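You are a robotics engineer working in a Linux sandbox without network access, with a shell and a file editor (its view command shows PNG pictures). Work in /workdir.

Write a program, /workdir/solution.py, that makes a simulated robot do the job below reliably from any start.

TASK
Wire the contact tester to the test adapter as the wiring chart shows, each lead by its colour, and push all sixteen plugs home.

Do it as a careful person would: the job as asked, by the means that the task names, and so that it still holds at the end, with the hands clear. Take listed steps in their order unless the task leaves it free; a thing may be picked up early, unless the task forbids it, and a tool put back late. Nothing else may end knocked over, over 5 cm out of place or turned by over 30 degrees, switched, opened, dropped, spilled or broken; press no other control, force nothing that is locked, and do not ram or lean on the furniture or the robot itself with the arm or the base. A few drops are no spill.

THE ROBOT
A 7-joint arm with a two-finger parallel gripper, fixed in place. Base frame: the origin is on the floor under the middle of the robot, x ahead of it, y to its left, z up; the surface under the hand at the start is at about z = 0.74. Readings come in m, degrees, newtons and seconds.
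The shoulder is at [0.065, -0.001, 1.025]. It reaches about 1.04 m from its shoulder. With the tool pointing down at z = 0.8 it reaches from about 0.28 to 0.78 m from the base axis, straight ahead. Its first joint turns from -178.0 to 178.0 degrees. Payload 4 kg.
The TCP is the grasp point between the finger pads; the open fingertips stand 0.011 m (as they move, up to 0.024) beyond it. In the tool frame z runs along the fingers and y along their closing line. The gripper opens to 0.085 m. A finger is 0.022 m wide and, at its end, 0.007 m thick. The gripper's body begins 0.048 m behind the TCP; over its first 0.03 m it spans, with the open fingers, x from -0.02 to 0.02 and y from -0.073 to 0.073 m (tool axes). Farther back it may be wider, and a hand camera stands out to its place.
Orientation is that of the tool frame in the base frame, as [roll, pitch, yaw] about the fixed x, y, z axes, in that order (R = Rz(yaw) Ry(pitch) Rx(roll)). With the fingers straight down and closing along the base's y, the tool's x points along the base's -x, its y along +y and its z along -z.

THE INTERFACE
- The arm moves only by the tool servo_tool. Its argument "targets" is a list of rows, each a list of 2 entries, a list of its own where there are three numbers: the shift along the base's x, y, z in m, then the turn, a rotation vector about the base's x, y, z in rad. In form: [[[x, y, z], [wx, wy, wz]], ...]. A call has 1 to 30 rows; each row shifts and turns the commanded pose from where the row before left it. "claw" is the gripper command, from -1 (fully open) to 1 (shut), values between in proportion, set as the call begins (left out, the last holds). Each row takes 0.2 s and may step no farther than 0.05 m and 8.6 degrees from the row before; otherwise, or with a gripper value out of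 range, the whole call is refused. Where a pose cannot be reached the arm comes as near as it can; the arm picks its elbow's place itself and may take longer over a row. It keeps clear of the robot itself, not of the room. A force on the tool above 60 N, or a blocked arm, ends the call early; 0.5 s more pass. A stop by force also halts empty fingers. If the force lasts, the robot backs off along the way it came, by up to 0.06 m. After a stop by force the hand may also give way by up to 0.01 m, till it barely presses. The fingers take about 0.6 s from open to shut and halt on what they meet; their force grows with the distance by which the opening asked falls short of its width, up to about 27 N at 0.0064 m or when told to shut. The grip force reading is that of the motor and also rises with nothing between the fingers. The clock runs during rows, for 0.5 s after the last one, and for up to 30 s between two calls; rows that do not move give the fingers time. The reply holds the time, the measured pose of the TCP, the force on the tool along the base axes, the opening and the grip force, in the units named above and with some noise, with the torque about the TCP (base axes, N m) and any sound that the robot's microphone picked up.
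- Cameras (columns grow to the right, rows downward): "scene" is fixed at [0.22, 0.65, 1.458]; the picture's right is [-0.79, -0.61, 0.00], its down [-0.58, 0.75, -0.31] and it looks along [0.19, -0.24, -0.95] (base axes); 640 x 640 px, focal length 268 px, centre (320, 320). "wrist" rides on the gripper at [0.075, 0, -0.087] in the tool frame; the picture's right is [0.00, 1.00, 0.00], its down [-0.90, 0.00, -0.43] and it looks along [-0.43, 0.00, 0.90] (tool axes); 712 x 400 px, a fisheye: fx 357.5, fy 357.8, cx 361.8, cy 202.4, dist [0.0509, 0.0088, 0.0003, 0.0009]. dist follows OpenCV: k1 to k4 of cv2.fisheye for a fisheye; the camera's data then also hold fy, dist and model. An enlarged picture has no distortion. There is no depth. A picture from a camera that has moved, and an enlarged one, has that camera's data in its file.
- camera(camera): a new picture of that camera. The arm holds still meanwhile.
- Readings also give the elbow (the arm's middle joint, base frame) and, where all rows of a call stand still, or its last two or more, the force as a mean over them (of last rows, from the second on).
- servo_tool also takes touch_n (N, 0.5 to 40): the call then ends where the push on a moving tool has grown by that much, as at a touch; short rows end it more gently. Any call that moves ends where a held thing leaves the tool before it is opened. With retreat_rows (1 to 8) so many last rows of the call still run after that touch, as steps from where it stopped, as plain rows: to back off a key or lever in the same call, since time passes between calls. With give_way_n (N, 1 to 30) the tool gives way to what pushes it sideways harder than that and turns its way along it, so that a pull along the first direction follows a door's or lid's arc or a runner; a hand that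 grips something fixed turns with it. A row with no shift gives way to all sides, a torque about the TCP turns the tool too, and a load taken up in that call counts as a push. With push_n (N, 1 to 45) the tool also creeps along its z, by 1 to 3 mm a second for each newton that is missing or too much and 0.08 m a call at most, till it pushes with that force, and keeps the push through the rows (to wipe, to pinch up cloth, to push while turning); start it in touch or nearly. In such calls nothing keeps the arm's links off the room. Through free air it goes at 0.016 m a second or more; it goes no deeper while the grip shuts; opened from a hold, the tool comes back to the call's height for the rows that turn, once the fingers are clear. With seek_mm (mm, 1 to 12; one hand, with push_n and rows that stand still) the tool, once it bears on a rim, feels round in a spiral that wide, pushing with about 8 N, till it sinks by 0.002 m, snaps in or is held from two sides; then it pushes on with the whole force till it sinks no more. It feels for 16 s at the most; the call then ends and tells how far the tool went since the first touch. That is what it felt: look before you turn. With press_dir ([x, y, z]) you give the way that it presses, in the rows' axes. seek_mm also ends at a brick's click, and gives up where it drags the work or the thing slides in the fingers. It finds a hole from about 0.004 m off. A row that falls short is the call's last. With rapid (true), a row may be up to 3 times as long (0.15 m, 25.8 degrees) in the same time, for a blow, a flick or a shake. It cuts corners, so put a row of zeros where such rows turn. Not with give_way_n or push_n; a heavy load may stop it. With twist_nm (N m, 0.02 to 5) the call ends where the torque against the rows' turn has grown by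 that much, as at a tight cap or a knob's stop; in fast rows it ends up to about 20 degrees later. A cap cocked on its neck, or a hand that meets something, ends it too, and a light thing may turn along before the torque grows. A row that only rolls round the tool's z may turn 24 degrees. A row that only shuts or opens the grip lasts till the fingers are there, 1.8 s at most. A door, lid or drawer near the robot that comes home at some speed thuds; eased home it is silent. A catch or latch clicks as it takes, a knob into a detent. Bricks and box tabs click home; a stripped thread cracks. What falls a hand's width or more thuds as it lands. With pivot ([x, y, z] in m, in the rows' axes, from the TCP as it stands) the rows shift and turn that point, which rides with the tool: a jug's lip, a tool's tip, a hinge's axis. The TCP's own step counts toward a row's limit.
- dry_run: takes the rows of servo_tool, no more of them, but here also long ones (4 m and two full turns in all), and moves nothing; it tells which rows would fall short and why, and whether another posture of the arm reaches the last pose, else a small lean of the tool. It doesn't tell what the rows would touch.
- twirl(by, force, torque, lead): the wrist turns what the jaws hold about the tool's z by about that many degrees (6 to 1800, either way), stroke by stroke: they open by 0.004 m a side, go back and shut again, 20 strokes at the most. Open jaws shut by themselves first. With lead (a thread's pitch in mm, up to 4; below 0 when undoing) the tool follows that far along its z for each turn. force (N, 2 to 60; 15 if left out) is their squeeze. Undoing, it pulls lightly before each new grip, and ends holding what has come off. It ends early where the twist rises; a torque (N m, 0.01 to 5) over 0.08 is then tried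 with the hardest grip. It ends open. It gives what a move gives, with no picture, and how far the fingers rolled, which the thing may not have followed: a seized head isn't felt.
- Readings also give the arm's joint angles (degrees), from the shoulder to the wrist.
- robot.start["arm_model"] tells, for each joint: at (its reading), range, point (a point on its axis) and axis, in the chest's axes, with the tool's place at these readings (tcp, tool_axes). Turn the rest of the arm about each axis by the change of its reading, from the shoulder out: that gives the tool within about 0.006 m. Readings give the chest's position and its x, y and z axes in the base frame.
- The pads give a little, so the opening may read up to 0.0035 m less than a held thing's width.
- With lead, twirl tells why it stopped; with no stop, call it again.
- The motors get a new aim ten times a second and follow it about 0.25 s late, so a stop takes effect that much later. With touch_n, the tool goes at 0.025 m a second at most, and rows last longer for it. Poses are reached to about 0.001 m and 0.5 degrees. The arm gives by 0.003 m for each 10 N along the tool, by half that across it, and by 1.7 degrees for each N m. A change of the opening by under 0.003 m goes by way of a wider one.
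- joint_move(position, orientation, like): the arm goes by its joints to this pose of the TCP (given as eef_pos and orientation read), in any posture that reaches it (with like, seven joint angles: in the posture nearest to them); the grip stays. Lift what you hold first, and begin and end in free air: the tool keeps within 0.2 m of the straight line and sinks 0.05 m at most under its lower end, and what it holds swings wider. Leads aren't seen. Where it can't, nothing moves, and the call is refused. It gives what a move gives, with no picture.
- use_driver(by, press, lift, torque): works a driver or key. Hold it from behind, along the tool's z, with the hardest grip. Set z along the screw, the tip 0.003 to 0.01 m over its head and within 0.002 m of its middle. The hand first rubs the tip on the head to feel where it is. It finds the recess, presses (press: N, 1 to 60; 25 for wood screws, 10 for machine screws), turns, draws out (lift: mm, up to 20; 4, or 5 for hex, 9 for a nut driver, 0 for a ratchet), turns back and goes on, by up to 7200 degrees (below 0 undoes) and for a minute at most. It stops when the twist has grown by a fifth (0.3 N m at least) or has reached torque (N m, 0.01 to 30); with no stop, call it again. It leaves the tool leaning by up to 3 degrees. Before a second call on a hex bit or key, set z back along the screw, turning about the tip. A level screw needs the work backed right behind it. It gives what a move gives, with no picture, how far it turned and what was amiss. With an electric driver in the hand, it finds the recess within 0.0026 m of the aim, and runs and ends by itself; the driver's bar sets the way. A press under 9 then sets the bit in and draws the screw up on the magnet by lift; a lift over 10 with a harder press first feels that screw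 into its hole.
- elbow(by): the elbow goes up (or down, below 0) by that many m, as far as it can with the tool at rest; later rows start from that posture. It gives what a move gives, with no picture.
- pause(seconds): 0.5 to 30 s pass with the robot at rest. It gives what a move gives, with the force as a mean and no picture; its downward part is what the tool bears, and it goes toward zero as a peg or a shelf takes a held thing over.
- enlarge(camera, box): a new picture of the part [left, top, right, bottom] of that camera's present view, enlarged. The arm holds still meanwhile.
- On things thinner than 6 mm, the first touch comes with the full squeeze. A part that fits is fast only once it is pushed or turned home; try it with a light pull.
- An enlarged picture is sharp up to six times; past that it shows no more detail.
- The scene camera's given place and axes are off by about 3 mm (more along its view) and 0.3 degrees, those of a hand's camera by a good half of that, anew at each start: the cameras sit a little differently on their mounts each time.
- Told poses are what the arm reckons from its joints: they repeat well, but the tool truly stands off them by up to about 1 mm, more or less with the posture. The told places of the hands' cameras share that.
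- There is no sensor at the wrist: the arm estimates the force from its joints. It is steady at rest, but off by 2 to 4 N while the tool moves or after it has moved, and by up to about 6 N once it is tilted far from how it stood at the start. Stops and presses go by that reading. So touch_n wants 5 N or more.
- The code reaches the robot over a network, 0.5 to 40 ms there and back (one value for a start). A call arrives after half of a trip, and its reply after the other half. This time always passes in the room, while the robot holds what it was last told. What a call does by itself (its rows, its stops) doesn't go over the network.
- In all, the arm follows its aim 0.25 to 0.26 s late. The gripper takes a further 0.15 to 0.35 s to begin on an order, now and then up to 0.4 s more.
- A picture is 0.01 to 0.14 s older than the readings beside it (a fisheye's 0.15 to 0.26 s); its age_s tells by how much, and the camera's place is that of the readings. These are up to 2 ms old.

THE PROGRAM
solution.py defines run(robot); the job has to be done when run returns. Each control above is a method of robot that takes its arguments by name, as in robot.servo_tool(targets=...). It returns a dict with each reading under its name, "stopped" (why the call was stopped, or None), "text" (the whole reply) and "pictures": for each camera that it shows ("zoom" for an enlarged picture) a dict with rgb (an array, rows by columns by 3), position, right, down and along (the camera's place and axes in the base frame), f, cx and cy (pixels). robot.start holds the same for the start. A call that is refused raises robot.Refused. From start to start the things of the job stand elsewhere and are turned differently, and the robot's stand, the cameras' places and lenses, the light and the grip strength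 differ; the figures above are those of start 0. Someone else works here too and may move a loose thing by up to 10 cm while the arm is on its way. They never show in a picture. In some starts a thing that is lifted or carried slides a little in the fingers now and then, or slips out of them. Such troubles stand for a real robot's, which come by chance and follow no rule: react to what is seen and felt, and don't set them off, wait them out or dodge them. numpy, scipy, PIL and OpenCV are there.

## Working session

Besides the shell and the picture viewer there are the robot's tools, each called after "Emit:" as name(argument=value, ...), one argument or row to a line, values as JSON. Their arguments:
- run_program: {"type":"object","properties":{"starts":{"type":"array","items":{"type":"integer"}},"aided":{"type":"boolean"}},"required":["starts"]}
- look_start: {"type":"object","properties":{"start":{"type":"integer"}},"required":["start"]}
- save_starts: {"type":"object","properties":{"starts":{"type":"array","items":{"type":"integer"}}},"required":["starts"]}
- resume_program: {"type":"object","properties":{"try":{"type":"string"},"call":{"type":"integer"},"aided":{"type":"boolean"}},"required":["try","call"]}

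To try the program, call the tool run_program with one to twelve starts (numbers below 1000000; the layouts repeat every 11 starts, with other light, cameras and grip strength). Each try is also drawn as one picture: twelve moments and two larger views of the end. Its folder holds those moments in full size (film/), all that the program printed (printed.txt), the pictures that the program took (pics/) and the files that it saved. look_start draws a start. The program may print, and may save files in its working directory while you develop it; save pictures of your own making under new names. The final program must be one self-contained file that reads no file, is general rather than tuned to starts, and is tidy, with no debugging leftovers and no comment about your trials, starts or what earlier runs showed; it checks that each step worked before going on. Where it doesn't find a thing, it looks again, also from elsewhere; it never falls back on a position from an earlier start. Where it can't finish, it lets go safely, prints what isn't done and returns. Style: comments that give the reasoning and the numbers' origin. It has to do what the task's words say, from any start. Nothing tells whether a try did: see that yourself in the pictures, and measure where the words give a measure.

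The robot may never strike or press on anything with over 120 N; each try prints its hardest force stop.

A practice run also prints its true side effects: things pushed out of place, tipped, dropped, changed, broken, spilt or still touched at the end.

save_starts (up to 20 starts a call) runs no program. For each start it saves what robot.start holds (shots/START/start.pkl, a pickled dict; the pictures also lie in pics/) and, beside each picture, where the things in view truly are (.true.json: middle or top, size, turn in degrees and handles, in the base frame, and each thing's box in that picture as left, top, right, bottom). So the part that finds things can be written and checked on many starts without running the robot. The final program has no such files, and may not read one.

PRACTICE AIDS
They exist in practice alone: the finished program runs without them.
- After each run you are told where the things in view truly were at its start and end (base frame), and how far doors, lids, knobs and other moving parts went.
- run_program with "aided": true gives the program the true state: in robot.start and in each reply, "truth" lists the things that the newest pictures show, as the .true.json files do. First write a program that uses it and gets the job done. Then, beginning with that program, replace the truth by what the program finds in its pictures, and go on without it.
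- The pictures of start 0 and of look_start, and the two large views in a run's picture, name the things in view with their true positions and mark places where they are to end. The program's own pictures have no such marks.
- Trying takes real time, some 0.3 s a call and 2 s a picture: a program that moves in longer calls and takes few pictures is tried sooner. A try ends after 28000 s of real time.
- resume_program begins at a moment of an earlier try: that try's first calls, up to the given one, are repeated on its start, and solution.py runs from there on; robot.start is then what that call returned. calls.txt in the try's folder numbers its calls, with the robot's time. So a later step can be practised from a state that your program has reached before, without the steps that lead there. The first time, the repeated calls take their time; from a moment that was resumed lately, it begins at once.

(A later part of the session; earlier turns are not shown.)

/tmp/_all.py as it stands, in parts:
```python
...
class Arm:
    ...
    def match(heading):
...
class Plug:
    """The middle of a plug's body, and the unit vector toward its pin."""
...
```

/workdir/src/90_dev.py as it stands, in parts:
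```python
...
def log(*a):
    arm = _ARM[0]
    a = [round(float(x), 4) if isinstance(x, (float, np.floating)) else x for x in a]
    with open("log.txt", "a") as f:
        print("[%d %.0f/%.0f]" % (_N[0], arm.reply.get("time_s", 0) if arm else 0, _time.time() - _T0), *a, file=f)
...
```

View /workdir/pics/a.png

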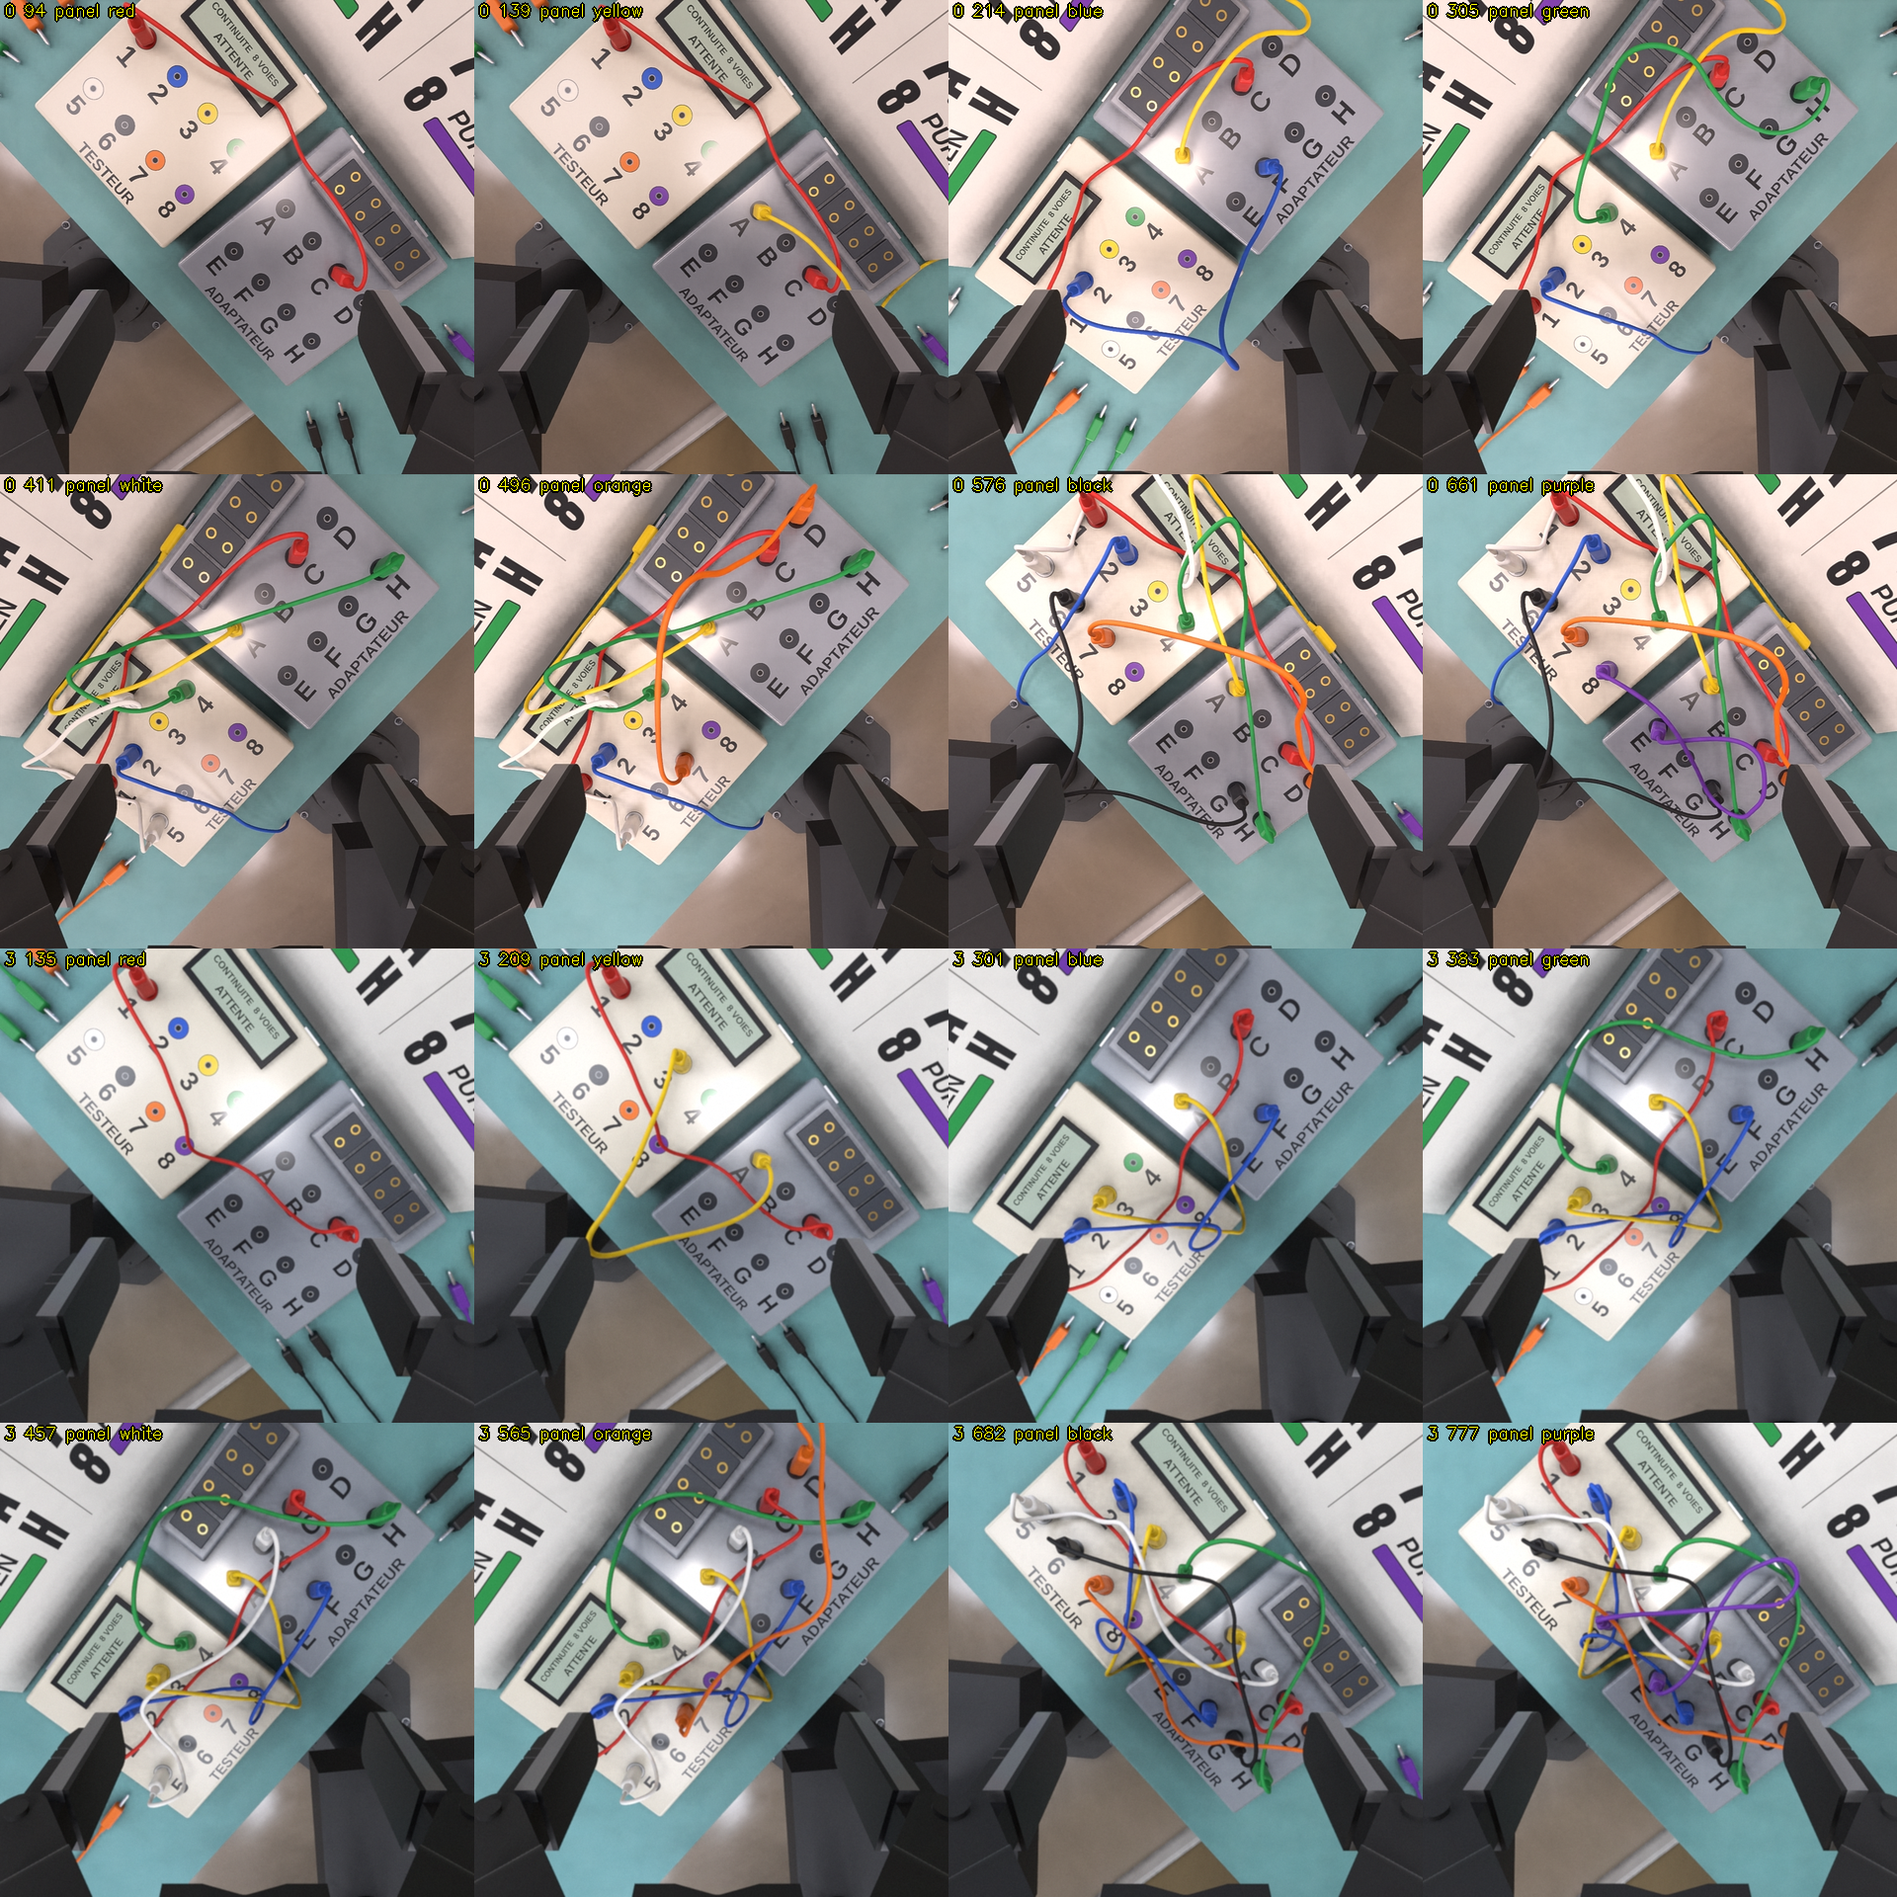

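```bash
cd /workdir; cat > dev/lg.sh <<'EOF'
#!/bin/bash
# lg.sh run from to [exclude]
awk -v a=$2 -v b=$3 '/^\[/{n=substr($1,2)+0; if(n>=a&&n<=b) print}' /workdir/runs/*$1/log.txt | grep -v "${4:-zzzz}" | cut -c1-${W:-170}
EOF
chmod +x dev/lg.sh; dev/lg.sh 011_start0 10 140 "survey\|via"; dev/lg.sh 011_start0 195 260 survey
```

```text
[13 20/28] red C [Plug([444.4 -16.8   6.5] h-178 up0 s0.94), Plug([445.4 -59.5   6.5] h-167 up0 s0.94)]
[13 20/29]   grasp Plug([444.4 -16.8   6.5] h-178 up0 s0.94) pitch 55 skew 15 lean 0 lift 0.0 ease 0.9386 cost 2.3786
[13 20/29]   grasp Plug([445.4 -59.5   6.5] h-167 up0 s0.94) pitch 90 skew 0 lean 0 lift 0.0 ease 0.9635 cost 3.0094
[17 29/37]   close Plug([444.1 -16.1   6.5] h-178 up0 s0.87) 0.8682
[17 29/37]   grasp Plug([444.1 -16.1   6.5] h-178 up0 s0.87) pitch 55 skew 15 lean 0 lift 0.0 ease 0.9417 cost 2.3693
[21 34/41]   gripped 0.0133 [-0.0004 -0.0004 -0.0011] [2.5718 0.8829 2.6   ] [ -6.3  64.7 -10.4  62.4 -20.7  74.1 131.6]
[23 35/45]   lifted
[23 35/45]   swivel -0.022 0.0685 54.8218
[25 41/58]   swivelled [3.7212 0.1245 0.2268] [ 6.0102  0.0849 -0.4   ] 25.8267 0.013
[27 43/63]   held [-6.3 -0.4 25.8] 32.6 0.77 moved [ 2.9 -0.4  0.5] 6.8 0.013
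[27 43/63]   stance C -145.0 0.9634 -0.6495
[29 46/71]   over
[31 47/75]   held [-6.7 -0.5 26.2] 33.1 0.81 moved [-0.1 -0.2  0.2] 0.5 0.013
[31 47/75]   ring [-2.7 -0.3  0. ]
[35 51/81]   peck [0.1 0.3 0. ] [-0.7 -0.5 -0.8] [0.5 0.9 0. ] True
[40 56/90]   peck [0.4 0.3 0. ] [ 0.3 -0.7 -9.6] [-0.3 -2.7  4.3] False
[41 59/94]   push [  1.8   0.7 -19.3] [0.5 0.6 0.9] snap True 0.013
[45 62/100] RESULT red C home
[50 69/109] red 1 [Plug([403.1 -84.8   6.5] h-76 up0 s0.93)]
[50 69/109]   grasp Plug([403.1 -84.8   6.5] h-76 up0 s0.93) pitch 90 skew 0 lean 0 lift 0.0 ease 0.9725 cost 2.9825
[57 83/122]   close Plug([403.1 -85.3   6.5] h-76 up0 s0.90) 0.8582
[57 83/122]   grasp Plug([403.1 -85.3   6.5] h-76 up0 s0.90) pitch 90 skew 0 lean 0 lift 0.0 ease 0.9737 cost 2.9789
[61 88/126]   gripped 0.013 [-0.0026 -0.0012  0.0014] [ 0.345   0.6301 -0.64  ] [  22.9   43.    11.4  101.9  -12.1   36.7 -124.9]
[63 89/130]   lifted
[63 89/130]   swivel -0.088 0.022 89.4008
[67 102/160]   swivelled [ 2.5524 -2.7448  2.6512] [7.3526 0.583  0.9   ] 23.7326 0.013
[70 105/169]   held [-7.4 -0.4 22.8] 36.1 0.71 moved [ 2.1 -0.4 -5.4] 12.4 0.013
[70 105/169]   stance 1 -110.0 1.0 -1.4013
[74 112/189]   over
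[76 114/194]   held [-7.4 -0.4 22.7] 36.5 0.82 moved [ 0.1  0.  -0.2] 0.3 0.0133
[76 114/194]   ring [-1.7 -2.5  0. ]
[80 118/202]   peck [ 0.4 -0.5  0. ] [-0.6 -0.9 -0.6] [1.7 0.  1.1] True
[85 123/211]   peck [ 0.3 -0.   0. ] [-0.5  0.1 -8.2] [0.5 2.2 3.7] False
[86 125/215]   push [  0.1   2.5 -19.5] [ 2.8 -6.9 25.4] snap False 0.013
[90 128/220] RESULT red 1 home
[94 135/226] panel red
[98 139/232] yellow A [Plug([436.7 174.9   6.5] h-152 up0 s0.95), Plug([456.1 140.2   6.5] h-152 up0 s0.94)]
[98 139/232]   grasp Plug([436.7 174.9   6.5] h-152 up0 s0.95) pitch 90 skew 15 lean -10 lift 0.002 ease 0.7567 cost 8.0243
[98 139/232]   grasp Plug([456.1 140.2   6.5] h-152 up0 s0.94) pitch 90 skew 0 lean 0 lift 0.0 ease 0.531 cost 4.3071
[100 143/236]   close Plug([455.1 139.5   6.5] h-152 up0 s0.81) 0.7005
[100 143/236]   grasp Plug([455.1 139.5   6.5] h-152 up0 s0.81) pitch 90 skew 0 lean 0 lift 0.0 ease 0.5528 cost 4.9416
[101 145/237] ROUTE tight -0.0901
[104 149/240]   gripped 0.0133 [ 0.0017 -0.0001  0.0005] [0.6573 0.1218 1.47  ] [ 20.3  69.6  -0.4  38.    0.5  72.4 142.1]
[106 150/244]   lifted
[106 150/244]   swivel 0.066 1.2347 90.1
[108 156/258]   swivelled [11.2504 -0.9428  3.8077] [11.5263 -0.185   2.    ] 38.6768 0.013
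[110 158/262]   held [-2.4 -0.5 24.2] 49.1 0.68 moved [ 2.1 -0.7 -3.2] 10.4 0.013
[110 158/262]   swivel 0.066 0.0145 49.1268
[112 163/274]   swivelled [ 7.4825 -0.5826  1.443 ] [ 7.4228  0.7953 -0.6   ] 32.6232 0.013
[114 165/279]   held [-3.7 -0.5 24.9] 33.7 0.68 moved [ 0.1 -0.3 -0.4] 1.1 0.013
[114 165/279]   stance A -135.0 0.9852 -0.9317
[116 168/288]   over
[118 169/293]   held [-4.2 -0.4 25.3] 40.8 0.71 moved [ 2.8  0.4 -2.1] 7.1 0.013
[118 169/293]   ring [-2.8 -1.2  0. ]
[122 174/303]   peck [-0.3  0.2  0. ] [-0.2 -0.2 -0.7] [1.  1.4 1. ] True
[127 178/314]   peck [-0.9  0.5  0. ] [-0.4 -0.5 -8.2] [1.2 2.5 2.5] False
[128 180/319]   push [  0.9   1.  -24.4] [ 0.  -0.4 20.4] snap False 0.013
[132 184/325] RESULT yellow A home
[137 192/333] yellow 3 [Plug([402.6 182.7   6.5] h68 up0 s0.92)]
[137 192/334] RESULT yellow 3 NO GRASP
[139 195/337] panel yellow
[195 272/473]   over
[197 273/478]   held [-8.4 -0.4 26.4] 27.0 0.8 moved [0.2 0.3 0.5] 1.6 0.013
[197 273/478]   ring [ 1.1 -2.   0. ]
[201 278/486]   peck [ 0.6 -0.3  0. ] [ 0.  -0.1 -1.1] [ 1.1 -1.6  0.8] True
[206 282/497]   peck [-0.2  0.1  0. ] [-1.9  1.6 -7.7] [ 0.2  1.6 -2.3] True
[207 285/502]   push [ -2.5   2.2 -18.3] [-2.3  2.9 -1.7] snap True 0.013
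[211 288/507] RESULT blue F home
[214 294/514] panel blue
[218 298/519] green 4 [Plug([-108.6 -161.1    6.5] h12 up0 s0.93), Plug([-117.9 -122.2    6.5] h13 up0 s0.93)]
[218 298/520]   grasp Plug([-108.6 -161.1    6.5] h12 up0 s0.93) pitch 30 skew 0 lean 0 lift 0.0 ease 0.2129 cost 2.3613
[218 298/520]   grasp Plug([-117.9 -122.2    6.5] h13 up0 s0.93) pitch 30 skew 0 lean 0 lift 0.0 ease 0.3993 cost 1.802
[220 302/523]   close Plug([-117.9 -122.2    6.5] h13 up0 s0.93) 0.9321
[220 302/523]   grasp Plug([-117.9 -122.2    6.5] h13 up0 s0.93) pitch 30 skew 0 lean 0 lift 0.0 ease 0.3993 cost 1.802
[224 307/528]   gripped 0.0133 [ 0.0032 -0.0013 -0.0001] [-0.5498  2.2402  0.25  ] [ 107.9   75.6    4.    56.8   32.7   97.4 -148.9]
[226 309/531]   held [-10.9  -0.4  18.1] 31.8 0.71 moved [-1.3 -0.5 -2. ] 2.3 0.0133
[226 309/531]   stance 4 -40.0 1.0 0.8504
[229 314/542]   over
[231 315/547]   held [-11.4  -0.3  18.7] 35.6 0.77 moved [ 1.4  0.  -0.7] 3.8 0.013
[231 315/547]   ring [ 1.6 -2.5  0. ]
[235 319/558]   peck [-0.1 -0.5  0. ] [-0.1 -0.6 -0.6] [ 3.1 -0.6  2.8] True
[240 324/570]   peck [0.7 0.2 0. ] [ 0.3  0.6 -0.1] [2.8 1.7 1.9] True
[245 328/583]   peck [0.4 0.1 0. ] [-0.4 -0.2 -0. ] [ 1.1 -0.1  0.2] True
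[250 333/598]   peck [0.4 0.7 0. ] [-0.5  0.  -8.5] [3.  0.5 5.7] False
[251 335/606]   push [ -2.7   1.8 -16.7] [0.6 0.7 2.1] snap True 0.013
[255 338/618] RESULT green 4 home
[257 339/634] THUD
[260 346/640] green H [Plug([ -68.9 -160.5    6.5] h-110 up0 s0.91)]
[260 346/640]   grasp Plug([ -68.9 -160.5    6.5] h-110 up0 s0.91) pitch 75 skew 15 lean 0 lift 0.0 ease 0.9509 cost 3.8418
```

```bash
cd /workdir; cat > dev/picks.py <<'EOF'
import re,sys,glob
for d in sorted(sum([glob.glob('/workdir/runs/'+a+'*') for a in sys.argv[1:]],[])):
    print('==',d.split('/')[-1]);cur='';g='';line=''
    for l in open(d+'/log.txt'):
        m=re.match(r'\[(\d+) \S+\s+(.*)',l)
        if not m: continue
        n,t=m[1],m[2]
        short=lambda s:re.sub(r'\s+',' ',re.sub(r'(\d)\.\d*(?=[ \]])',r'\1',s)).replace('Plug(','').replace(' up0','').replace(')','').replace('[ ','[')
        if re.match(r'[a-z]+ \w \[',t):
            if line: print(line)
            line=n+' '+short(t)
        elif t.startswith('grasp'): g=t
        elif t.startswith('gripped'):
            m=re.search(r'\[\s*(\S+)\s+(\S+).*pitch (\S+) skew (\S+) lean (\S+) lift (\S+)',g)
            line+=' | y%.0f p%s k%s l%s +%s w%.1f'%(float(m[2]),m[3],m[4],m[5],float(m[6])*1000,1000*float(t.split()[1]))
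        elif t.startswith('held'):
            m=re.search(r'\] (\S+) (\S+)',t);line+=' %.0f/%s'%(float(m[1]),m[2][1:])
        elif t.startswith('peck'): line+='.'
        elif t.startswith('TROUBLE'): line+=' !'+t[8:34]
        elif t.startswith('THUD'): line+=' THUD'
        elif t.startswith('RESULT'): line+=' '+' '.join(t.split()[3:])
    print(line)
EOF
python3 dev/picks.py 011
```

```text
== 011_start0
13 red C [[444 -16 6] h-178 s0.94, [445 -59 6] h-167 s0.94] | y-16 p55 k15 l0 +0.0 w13.3 33/.77 33/.81.. home
50 red 1 [[403 -84 6] h-76 s0.93] | y-85 p90 k0 l0 +0.0 w13.0 36/.71 36/.82.. home
98 yellow A [[436 174 6] h-152 s0.95, [456 140 6] h-152 s0.94] | y140 p90 k0 l0 +0.0 w13.3 49/.68 34/.68 41/.71.. home
137 yellow 3 [[402 182 6] h68 s0.92] NO GRASP
143 blue 2 [[-82 23 6] h9 s0.91, [-88 63 6] h10 s0.90] | y23 p30 k-15 l0 +0.0 w13.0 32/.76 32/.8.. home
177 blue F [[-77 69 6] h100 s0.91] | y69 p75 k0 l0 +0.0 w13.3 25/.67 27/.8.. home
218 green 4 [[-108 -161 6] h12 s0.93, [-117 -122 6] h13 s0.93] | y-122 p30 k0 l0 +0.0 w13.3 32/.71 36/.77.... home THUD
260 green H [[-68 -160 6] h-110 s0.91] | y-160 p75 k15 l0 +0.0 w13.3 30/.74 28/.83.. home
309 white 5 [[-107 144 6] h1 s0.95, [-107 104 6] h1 s0.95] | y104 p75 k-15 l0 +0.0 w13.3 38/.45 27/.52 28/.57.. home
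352 white B [[-78 108 6] h120 s0.90] | y108 p-60 k15 l-10 +2.0 w13.3
369 white B [[-78 47 6] h-167 s0.94] | y48 p75 k0 l0 +0.0 w13.0 28/.54 28/.4 !the plug doesn't sit right ! the arm didn't get there  !the arm didn't get there ( !the arm didn't get there (
403 white B [[94 32 93] h107 up-60 s0.65] !the plug is no longer wher GAVE UP
415 orange 7 [[-106 -35 6] h-6 s0.90, [-110 -75 6] h-7 s0.89] | y-76 p30 k-15 l0 +0.0 w13.3 33/.71 33/.78.... home
459 orange D [[-81 -14 6] h114 s0.93] | y-14 p90 k0 l0 +2.0 w13.3 28/.68 31/.77.. home
500 black G [[465 -110 6] h157 s0.79, [449 -146 6] h157 s0.74] | y-146 p75 k0 l0 +0.0 w13.0 30/.78 32/.84.. home
536 black 6 [[421 -51 6] h50 s0.82] | y-52 p90 k0 l0 +0.0 w13.0 36/.69 43/.72.. home
580 purple E [[466 61 6] h-179 s0.88, [471 35 6] h-179 s0.88] | y61 p75 k0 l0 +2.0 w13.3 28/.6 32/.77.. home
617 purple 8 [[417 -21 11] h-34 up-20 s0.88] | y-22 p55 k0 l0 +0.0 w13.3 35/.71 36/.78.. home
== 011_start1
12 red C [[442 -21 6] h157 s0.94, [428 -60 6] h161 s0.93] | y-60 p30 k15 l0 +0.0 w13.2 31/.77 33/.82.. home
50 red 1 [[469 4 6] h72 s0.93] | y3 p90 k0 l0 +0.0 w13.2 40/.78 30/.79 31/.84... home
103 yellow A [[443 179 6] h167 s0.95, [434 140 6] h167 s0.94] | y140 p30 k40 l0 +0.0 w13.2 29/.67 33/.71.. home
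141 yellow 3 [[414 177 6] h59 s0.90] NO GRASP
149 blue 2 [[-90 57 6] h-1 s0.88, [-91 17 6] h0 s0.88] | y18 p55 k0 l0 +0.0 w12.8 44/.62 40/.67 40/.81... home
195 blue F [[-87 84 6] h105 s0.91] | y84 p75 k0 l0 +0.0 w13.2 58/.64 56/.63 57/.8.. home
247 green 4 [[-159 -134 6] h-11 s0.93, [-151 -95 6] h-11 s0.93] | y-96 p30 k-15 l0 +0.0 w13.2 33/.71 34/.74... home
285 green H [[-107 -134 6] h-128 s0.94] | y-134 p75 k0 l0 +0.0 w12.8 49/.5 46/.68 46/.71.. home
337 white 5 [[-126 156 6] h-17 s0.92, [-137 118 6] h-16 s0.92] | y118 p90 k0 l0 +2.0 w13.2 21/.23 !the plug doesn't sit right
361 white 5 [[-121 151 6] h49 s0.92, [-84 104 18] h2 up35 s0.85] | y152 p30 k0 l0 +0.0 w12.8 32/.58 33/.67... home
400 white B [[-63 79 6] h53 s0.76] | y79 p30 k0 l0 +0.0 w12.8 45/.61 33/.55 34/.62.. NOT HOME
441 orange 7 [[-98 -20 6] h0 s0.93, [-98 -60 6] h-0 s0.92] | y-60 p30 k0 l0 +0.0 w13.2 32/.73 32/.82... home
479 orange D [[-82 -7 6] h109 s0.93] | y-8 p90 k0 l0 +2.0 w12.8 67/.56 57/.65 57/.72........ !the pin didn't find its so
555 orange D [[-148 -76 6] h75 s0.92] | y-76 p65 k15 l0 +0.0 w13.2 41/.75 39/.73 38/.74.. home
602 black G [[164 -97 49] h-90 up-7 s0.60] !the plug is no longer wher
610 black G [] NOT FOUND
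619 purple E [[436 43 6] h178 s0.92, [437 83 6] h177 s0.92] | y44 p90 k0 l0 +0.0 w13.2 32/.33 !the plug doesn't sit right
644 purple E [[434 86 6] h161 s0.92, [415 62 14 ] h112 up-24 s0.89] | y62 p30 k0 l0 +0.0 w13.6 46/.59 32/.76 32/.76.. home
684 purple 8 [[383 93 15 ] h67 up-23 s0.85] | y92 p55 k-15 l0 +0.0 w13.2 32/.76 33/.8... home
== 011_start17
13 red C [[464 -21 6] h-159 s0.90, [478 -55 6] h-153 s0.88] | y-55 p90 k0 l0 +2.0 w13.3 41/.73 37/.77 38/.81... home
61 red 1 [[397 28 6] h88 s0.92] | y28 p30 k-28 l0 +2.0 w13.3 30/.59 34/.78.. home
102 yellow A [[443 154 6] h165 s0.95, [439 114 6] h167 s0.94] | y114 p-105 k-15 l-20 +6.5 w13.9
118 yellow A [[416 -42 6] h178 s0.93, [446 151 6] h135 s0.92] | y-42 p90 k0 l0 +0.0 w13.3 37/.7 41/.75.. home
155 yellow 3 [[415 82 10] h67 up-17 s0.92] | y82 p55 k0 l0 +0.0 w12.9 36/.75 37/.79.. home
198 blue 2 [[-79 54 6] h-4 s0.90, [-82 14 6] h-4 s0.90] | y14 p30 k-15 l0 +0.0 w13.3 32/.67 32/.84.. home
233 blue F [[-46 66 6] h83 s0.90] | y66 p45 k40 l-20 +6.5 w0.0 !the fingers don't hold the
245 blue F [[-41 72 6] h72 s0.87] NO GRASP
251 green 4 [[-99 -112 6] h20 s0.93, [-85 -150 6] h20 s0.93] | y-150 p65 k0 l0 +0.0 w13.3 31/.74 31/.8.. home
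287 green H [[-64 -83 10] h-111 up-16 s0.87] | y-83 p75 k0 l10 +0.0 w13.6 38/.66 28/.63 28/.81.. home
339 white 5 [[-153 138 6] h13 s0.95, [-145 99 6] h12 s0.94] | y99 p30 k-28 l0 +0.0 w13.3 31/.62 32/.58.. home
372 white B [[-144 138 6] h109 s0.94] | y138 p65 k0 l0 +0.0 w13.3 28/.52 26/.48... home
419 orange 7 [[-131 -19 6] h3 s0.93, [-149 -1 6] h32 s0.92] | y-20 p65 k0 l0 +2.0 w13.3 28/.7 28/.82.. home
454 orange D [[-62 14 22] h-171 up-42 s0.93] | y15 p55 k0 l0 +0.0 w13.3 28/.67 28/.79.. home
500 black G [[458 -105 6] h173 s0.64] | y-104 p90 k0 l0 +0.0 w13.3 31/.77 31/.84... home
542 black 6 [] NOT FOUND
550 purple E [[409 46 19] h32 up-31 s0.90, [393 63 15] h58 up-27 s0.87] | y46 p30 k15 l0 +0.0 w13.3 37/.58 60/.47........ !the pin didn't find its so
613 purple E [[415 51 14] h43 up-19 s0.88, [429 2 14] h32 up-9 s0.85, [302 139 80] h1 up-6 s0.64] | y52 p45 k0 l0 +0.0 w13.3 35/.75 36/.59... home
656 purple 8 [[386 -56 24] h7 up-43 s0.91] | y-57 p30 k15 l0 +0.0 w13.3 28/.62 31/.8.. home
== 011_start3
11 red C [[437 -15 6] h172 s0.93, [426 -54 6] h179 s0.93] | y-15 p75 k0 l0 +0.0 w12.7 44/.72 39/.74 40/.79.. home
53 red 1 [[429 -54 6] h43 s0.90] !something lies under the f
64 red 1 [[430 -56 6] h40 s0.79] | y-56 p90 k0 l0 +0.0 w17.7 20/.38 !the plug doesn't sit right
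91 red 1 [[534 -56 6] h1 s0.75] | y-57 p55 k0 l0 +0.0 w13.1 40/.7 37/.76 38/.78.. home
139 yellow A [[449 145 6] h162 s0.91, [437 107 6] h161 s0.91] | y107 p30 k15 l0 +0.0 w13.1 30/.69 32/.77.. home
171 yellow 3 [[424 154 6] h57 s0.90] | y154 p45 k-40 l10 +2.0 w13.1 27/.72 26/.59.. home
213 blue 2 [[-90 58 6] h8 s0.88, [-85 19 6] h8 s0.88] | y18 p30 k0 l0 +0.0 w12.7 32/.75 33/.79.. home
250 blue F [[-74 64 6] h128 s0.88] | y63 p65 k0 l0 +0.0 w13.1 37/.69 35/.69 35/.8.... home
305 green 4 [[-82 -132 6] h6 s0.93, [-87 -93 6] h6 s0.93] | y-93 p75 k-15 l0 +0.0 w13.1 36/.73 37/.77.. home
341 green H [[-46 -137 6] h-101 s0.91] | y-137 p90 k0 l0 +2.0 w13.1 31/.72 30/.8.. home
387 white 5 [[-121 123 6] h27 s0.94, [-139 159 6] h26 s0.94] | y122 p30 k-15 l0 +0.0 w13.1 32/.64 32/.55.. home
421 white B [[-100 85 16] h136 up14 s0.79] | y86 p90 k0 l0 +0.0 w13.1 31/.48 37/.41.. NOT HOME
461 orange 7 [[-106 -18 6] h1 s0.91, [-105 -58 6] h1 s0.91] | y-19 p30 k-15 l0 +0.0 w13.1 32/.69 32/.72.. home
493 orange D [[-54 -96 6] h136 s0.94] | y-96 p90 k-40 l0 +0.0 w13.1 21/.38 !the plug doesn't sit right
523 orange D [[-198 -61 6] h-157 s0.65] | y-62 p55 k-15 l0 +0.0 w18.4 31/.73 31/.74.. home
569 black G [[409 -100 19] h165 up45 s0.63] | y-101 p90 k15 l20 +0.0 w0.0 !the fingers don't hold the
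583 black G [[405 -113 6] h173 s0.66, [402 -141 6] h175 s0.65] !something lies under the f
594 black G [[402 -140 6] h174 s0.63, [405 -112 6] h175 s0.62] | y-112 p75 k15 l0 +2.0 w13.1 34/.76 35/.55... home
635 black 6 [[371 -146 6] h-98 s0.82] | y-146 p90 k0 l0 +0.0 w12.7 38/.65 32/.76 32/.84.. home
686 purple E [[453 22 6] h172 s0.80, [461 62 6] h166 s0.77] | y62 p65 k0 l0 +0.0 w13.1 38/.7 35/.67 40/.68.. home
725 purple 8 [[431 -17 23] h-18 up39 s0.71] | y-18 p90 k-15 l-20 +0.0 w12.7 32/.57 32/.68.... home
```

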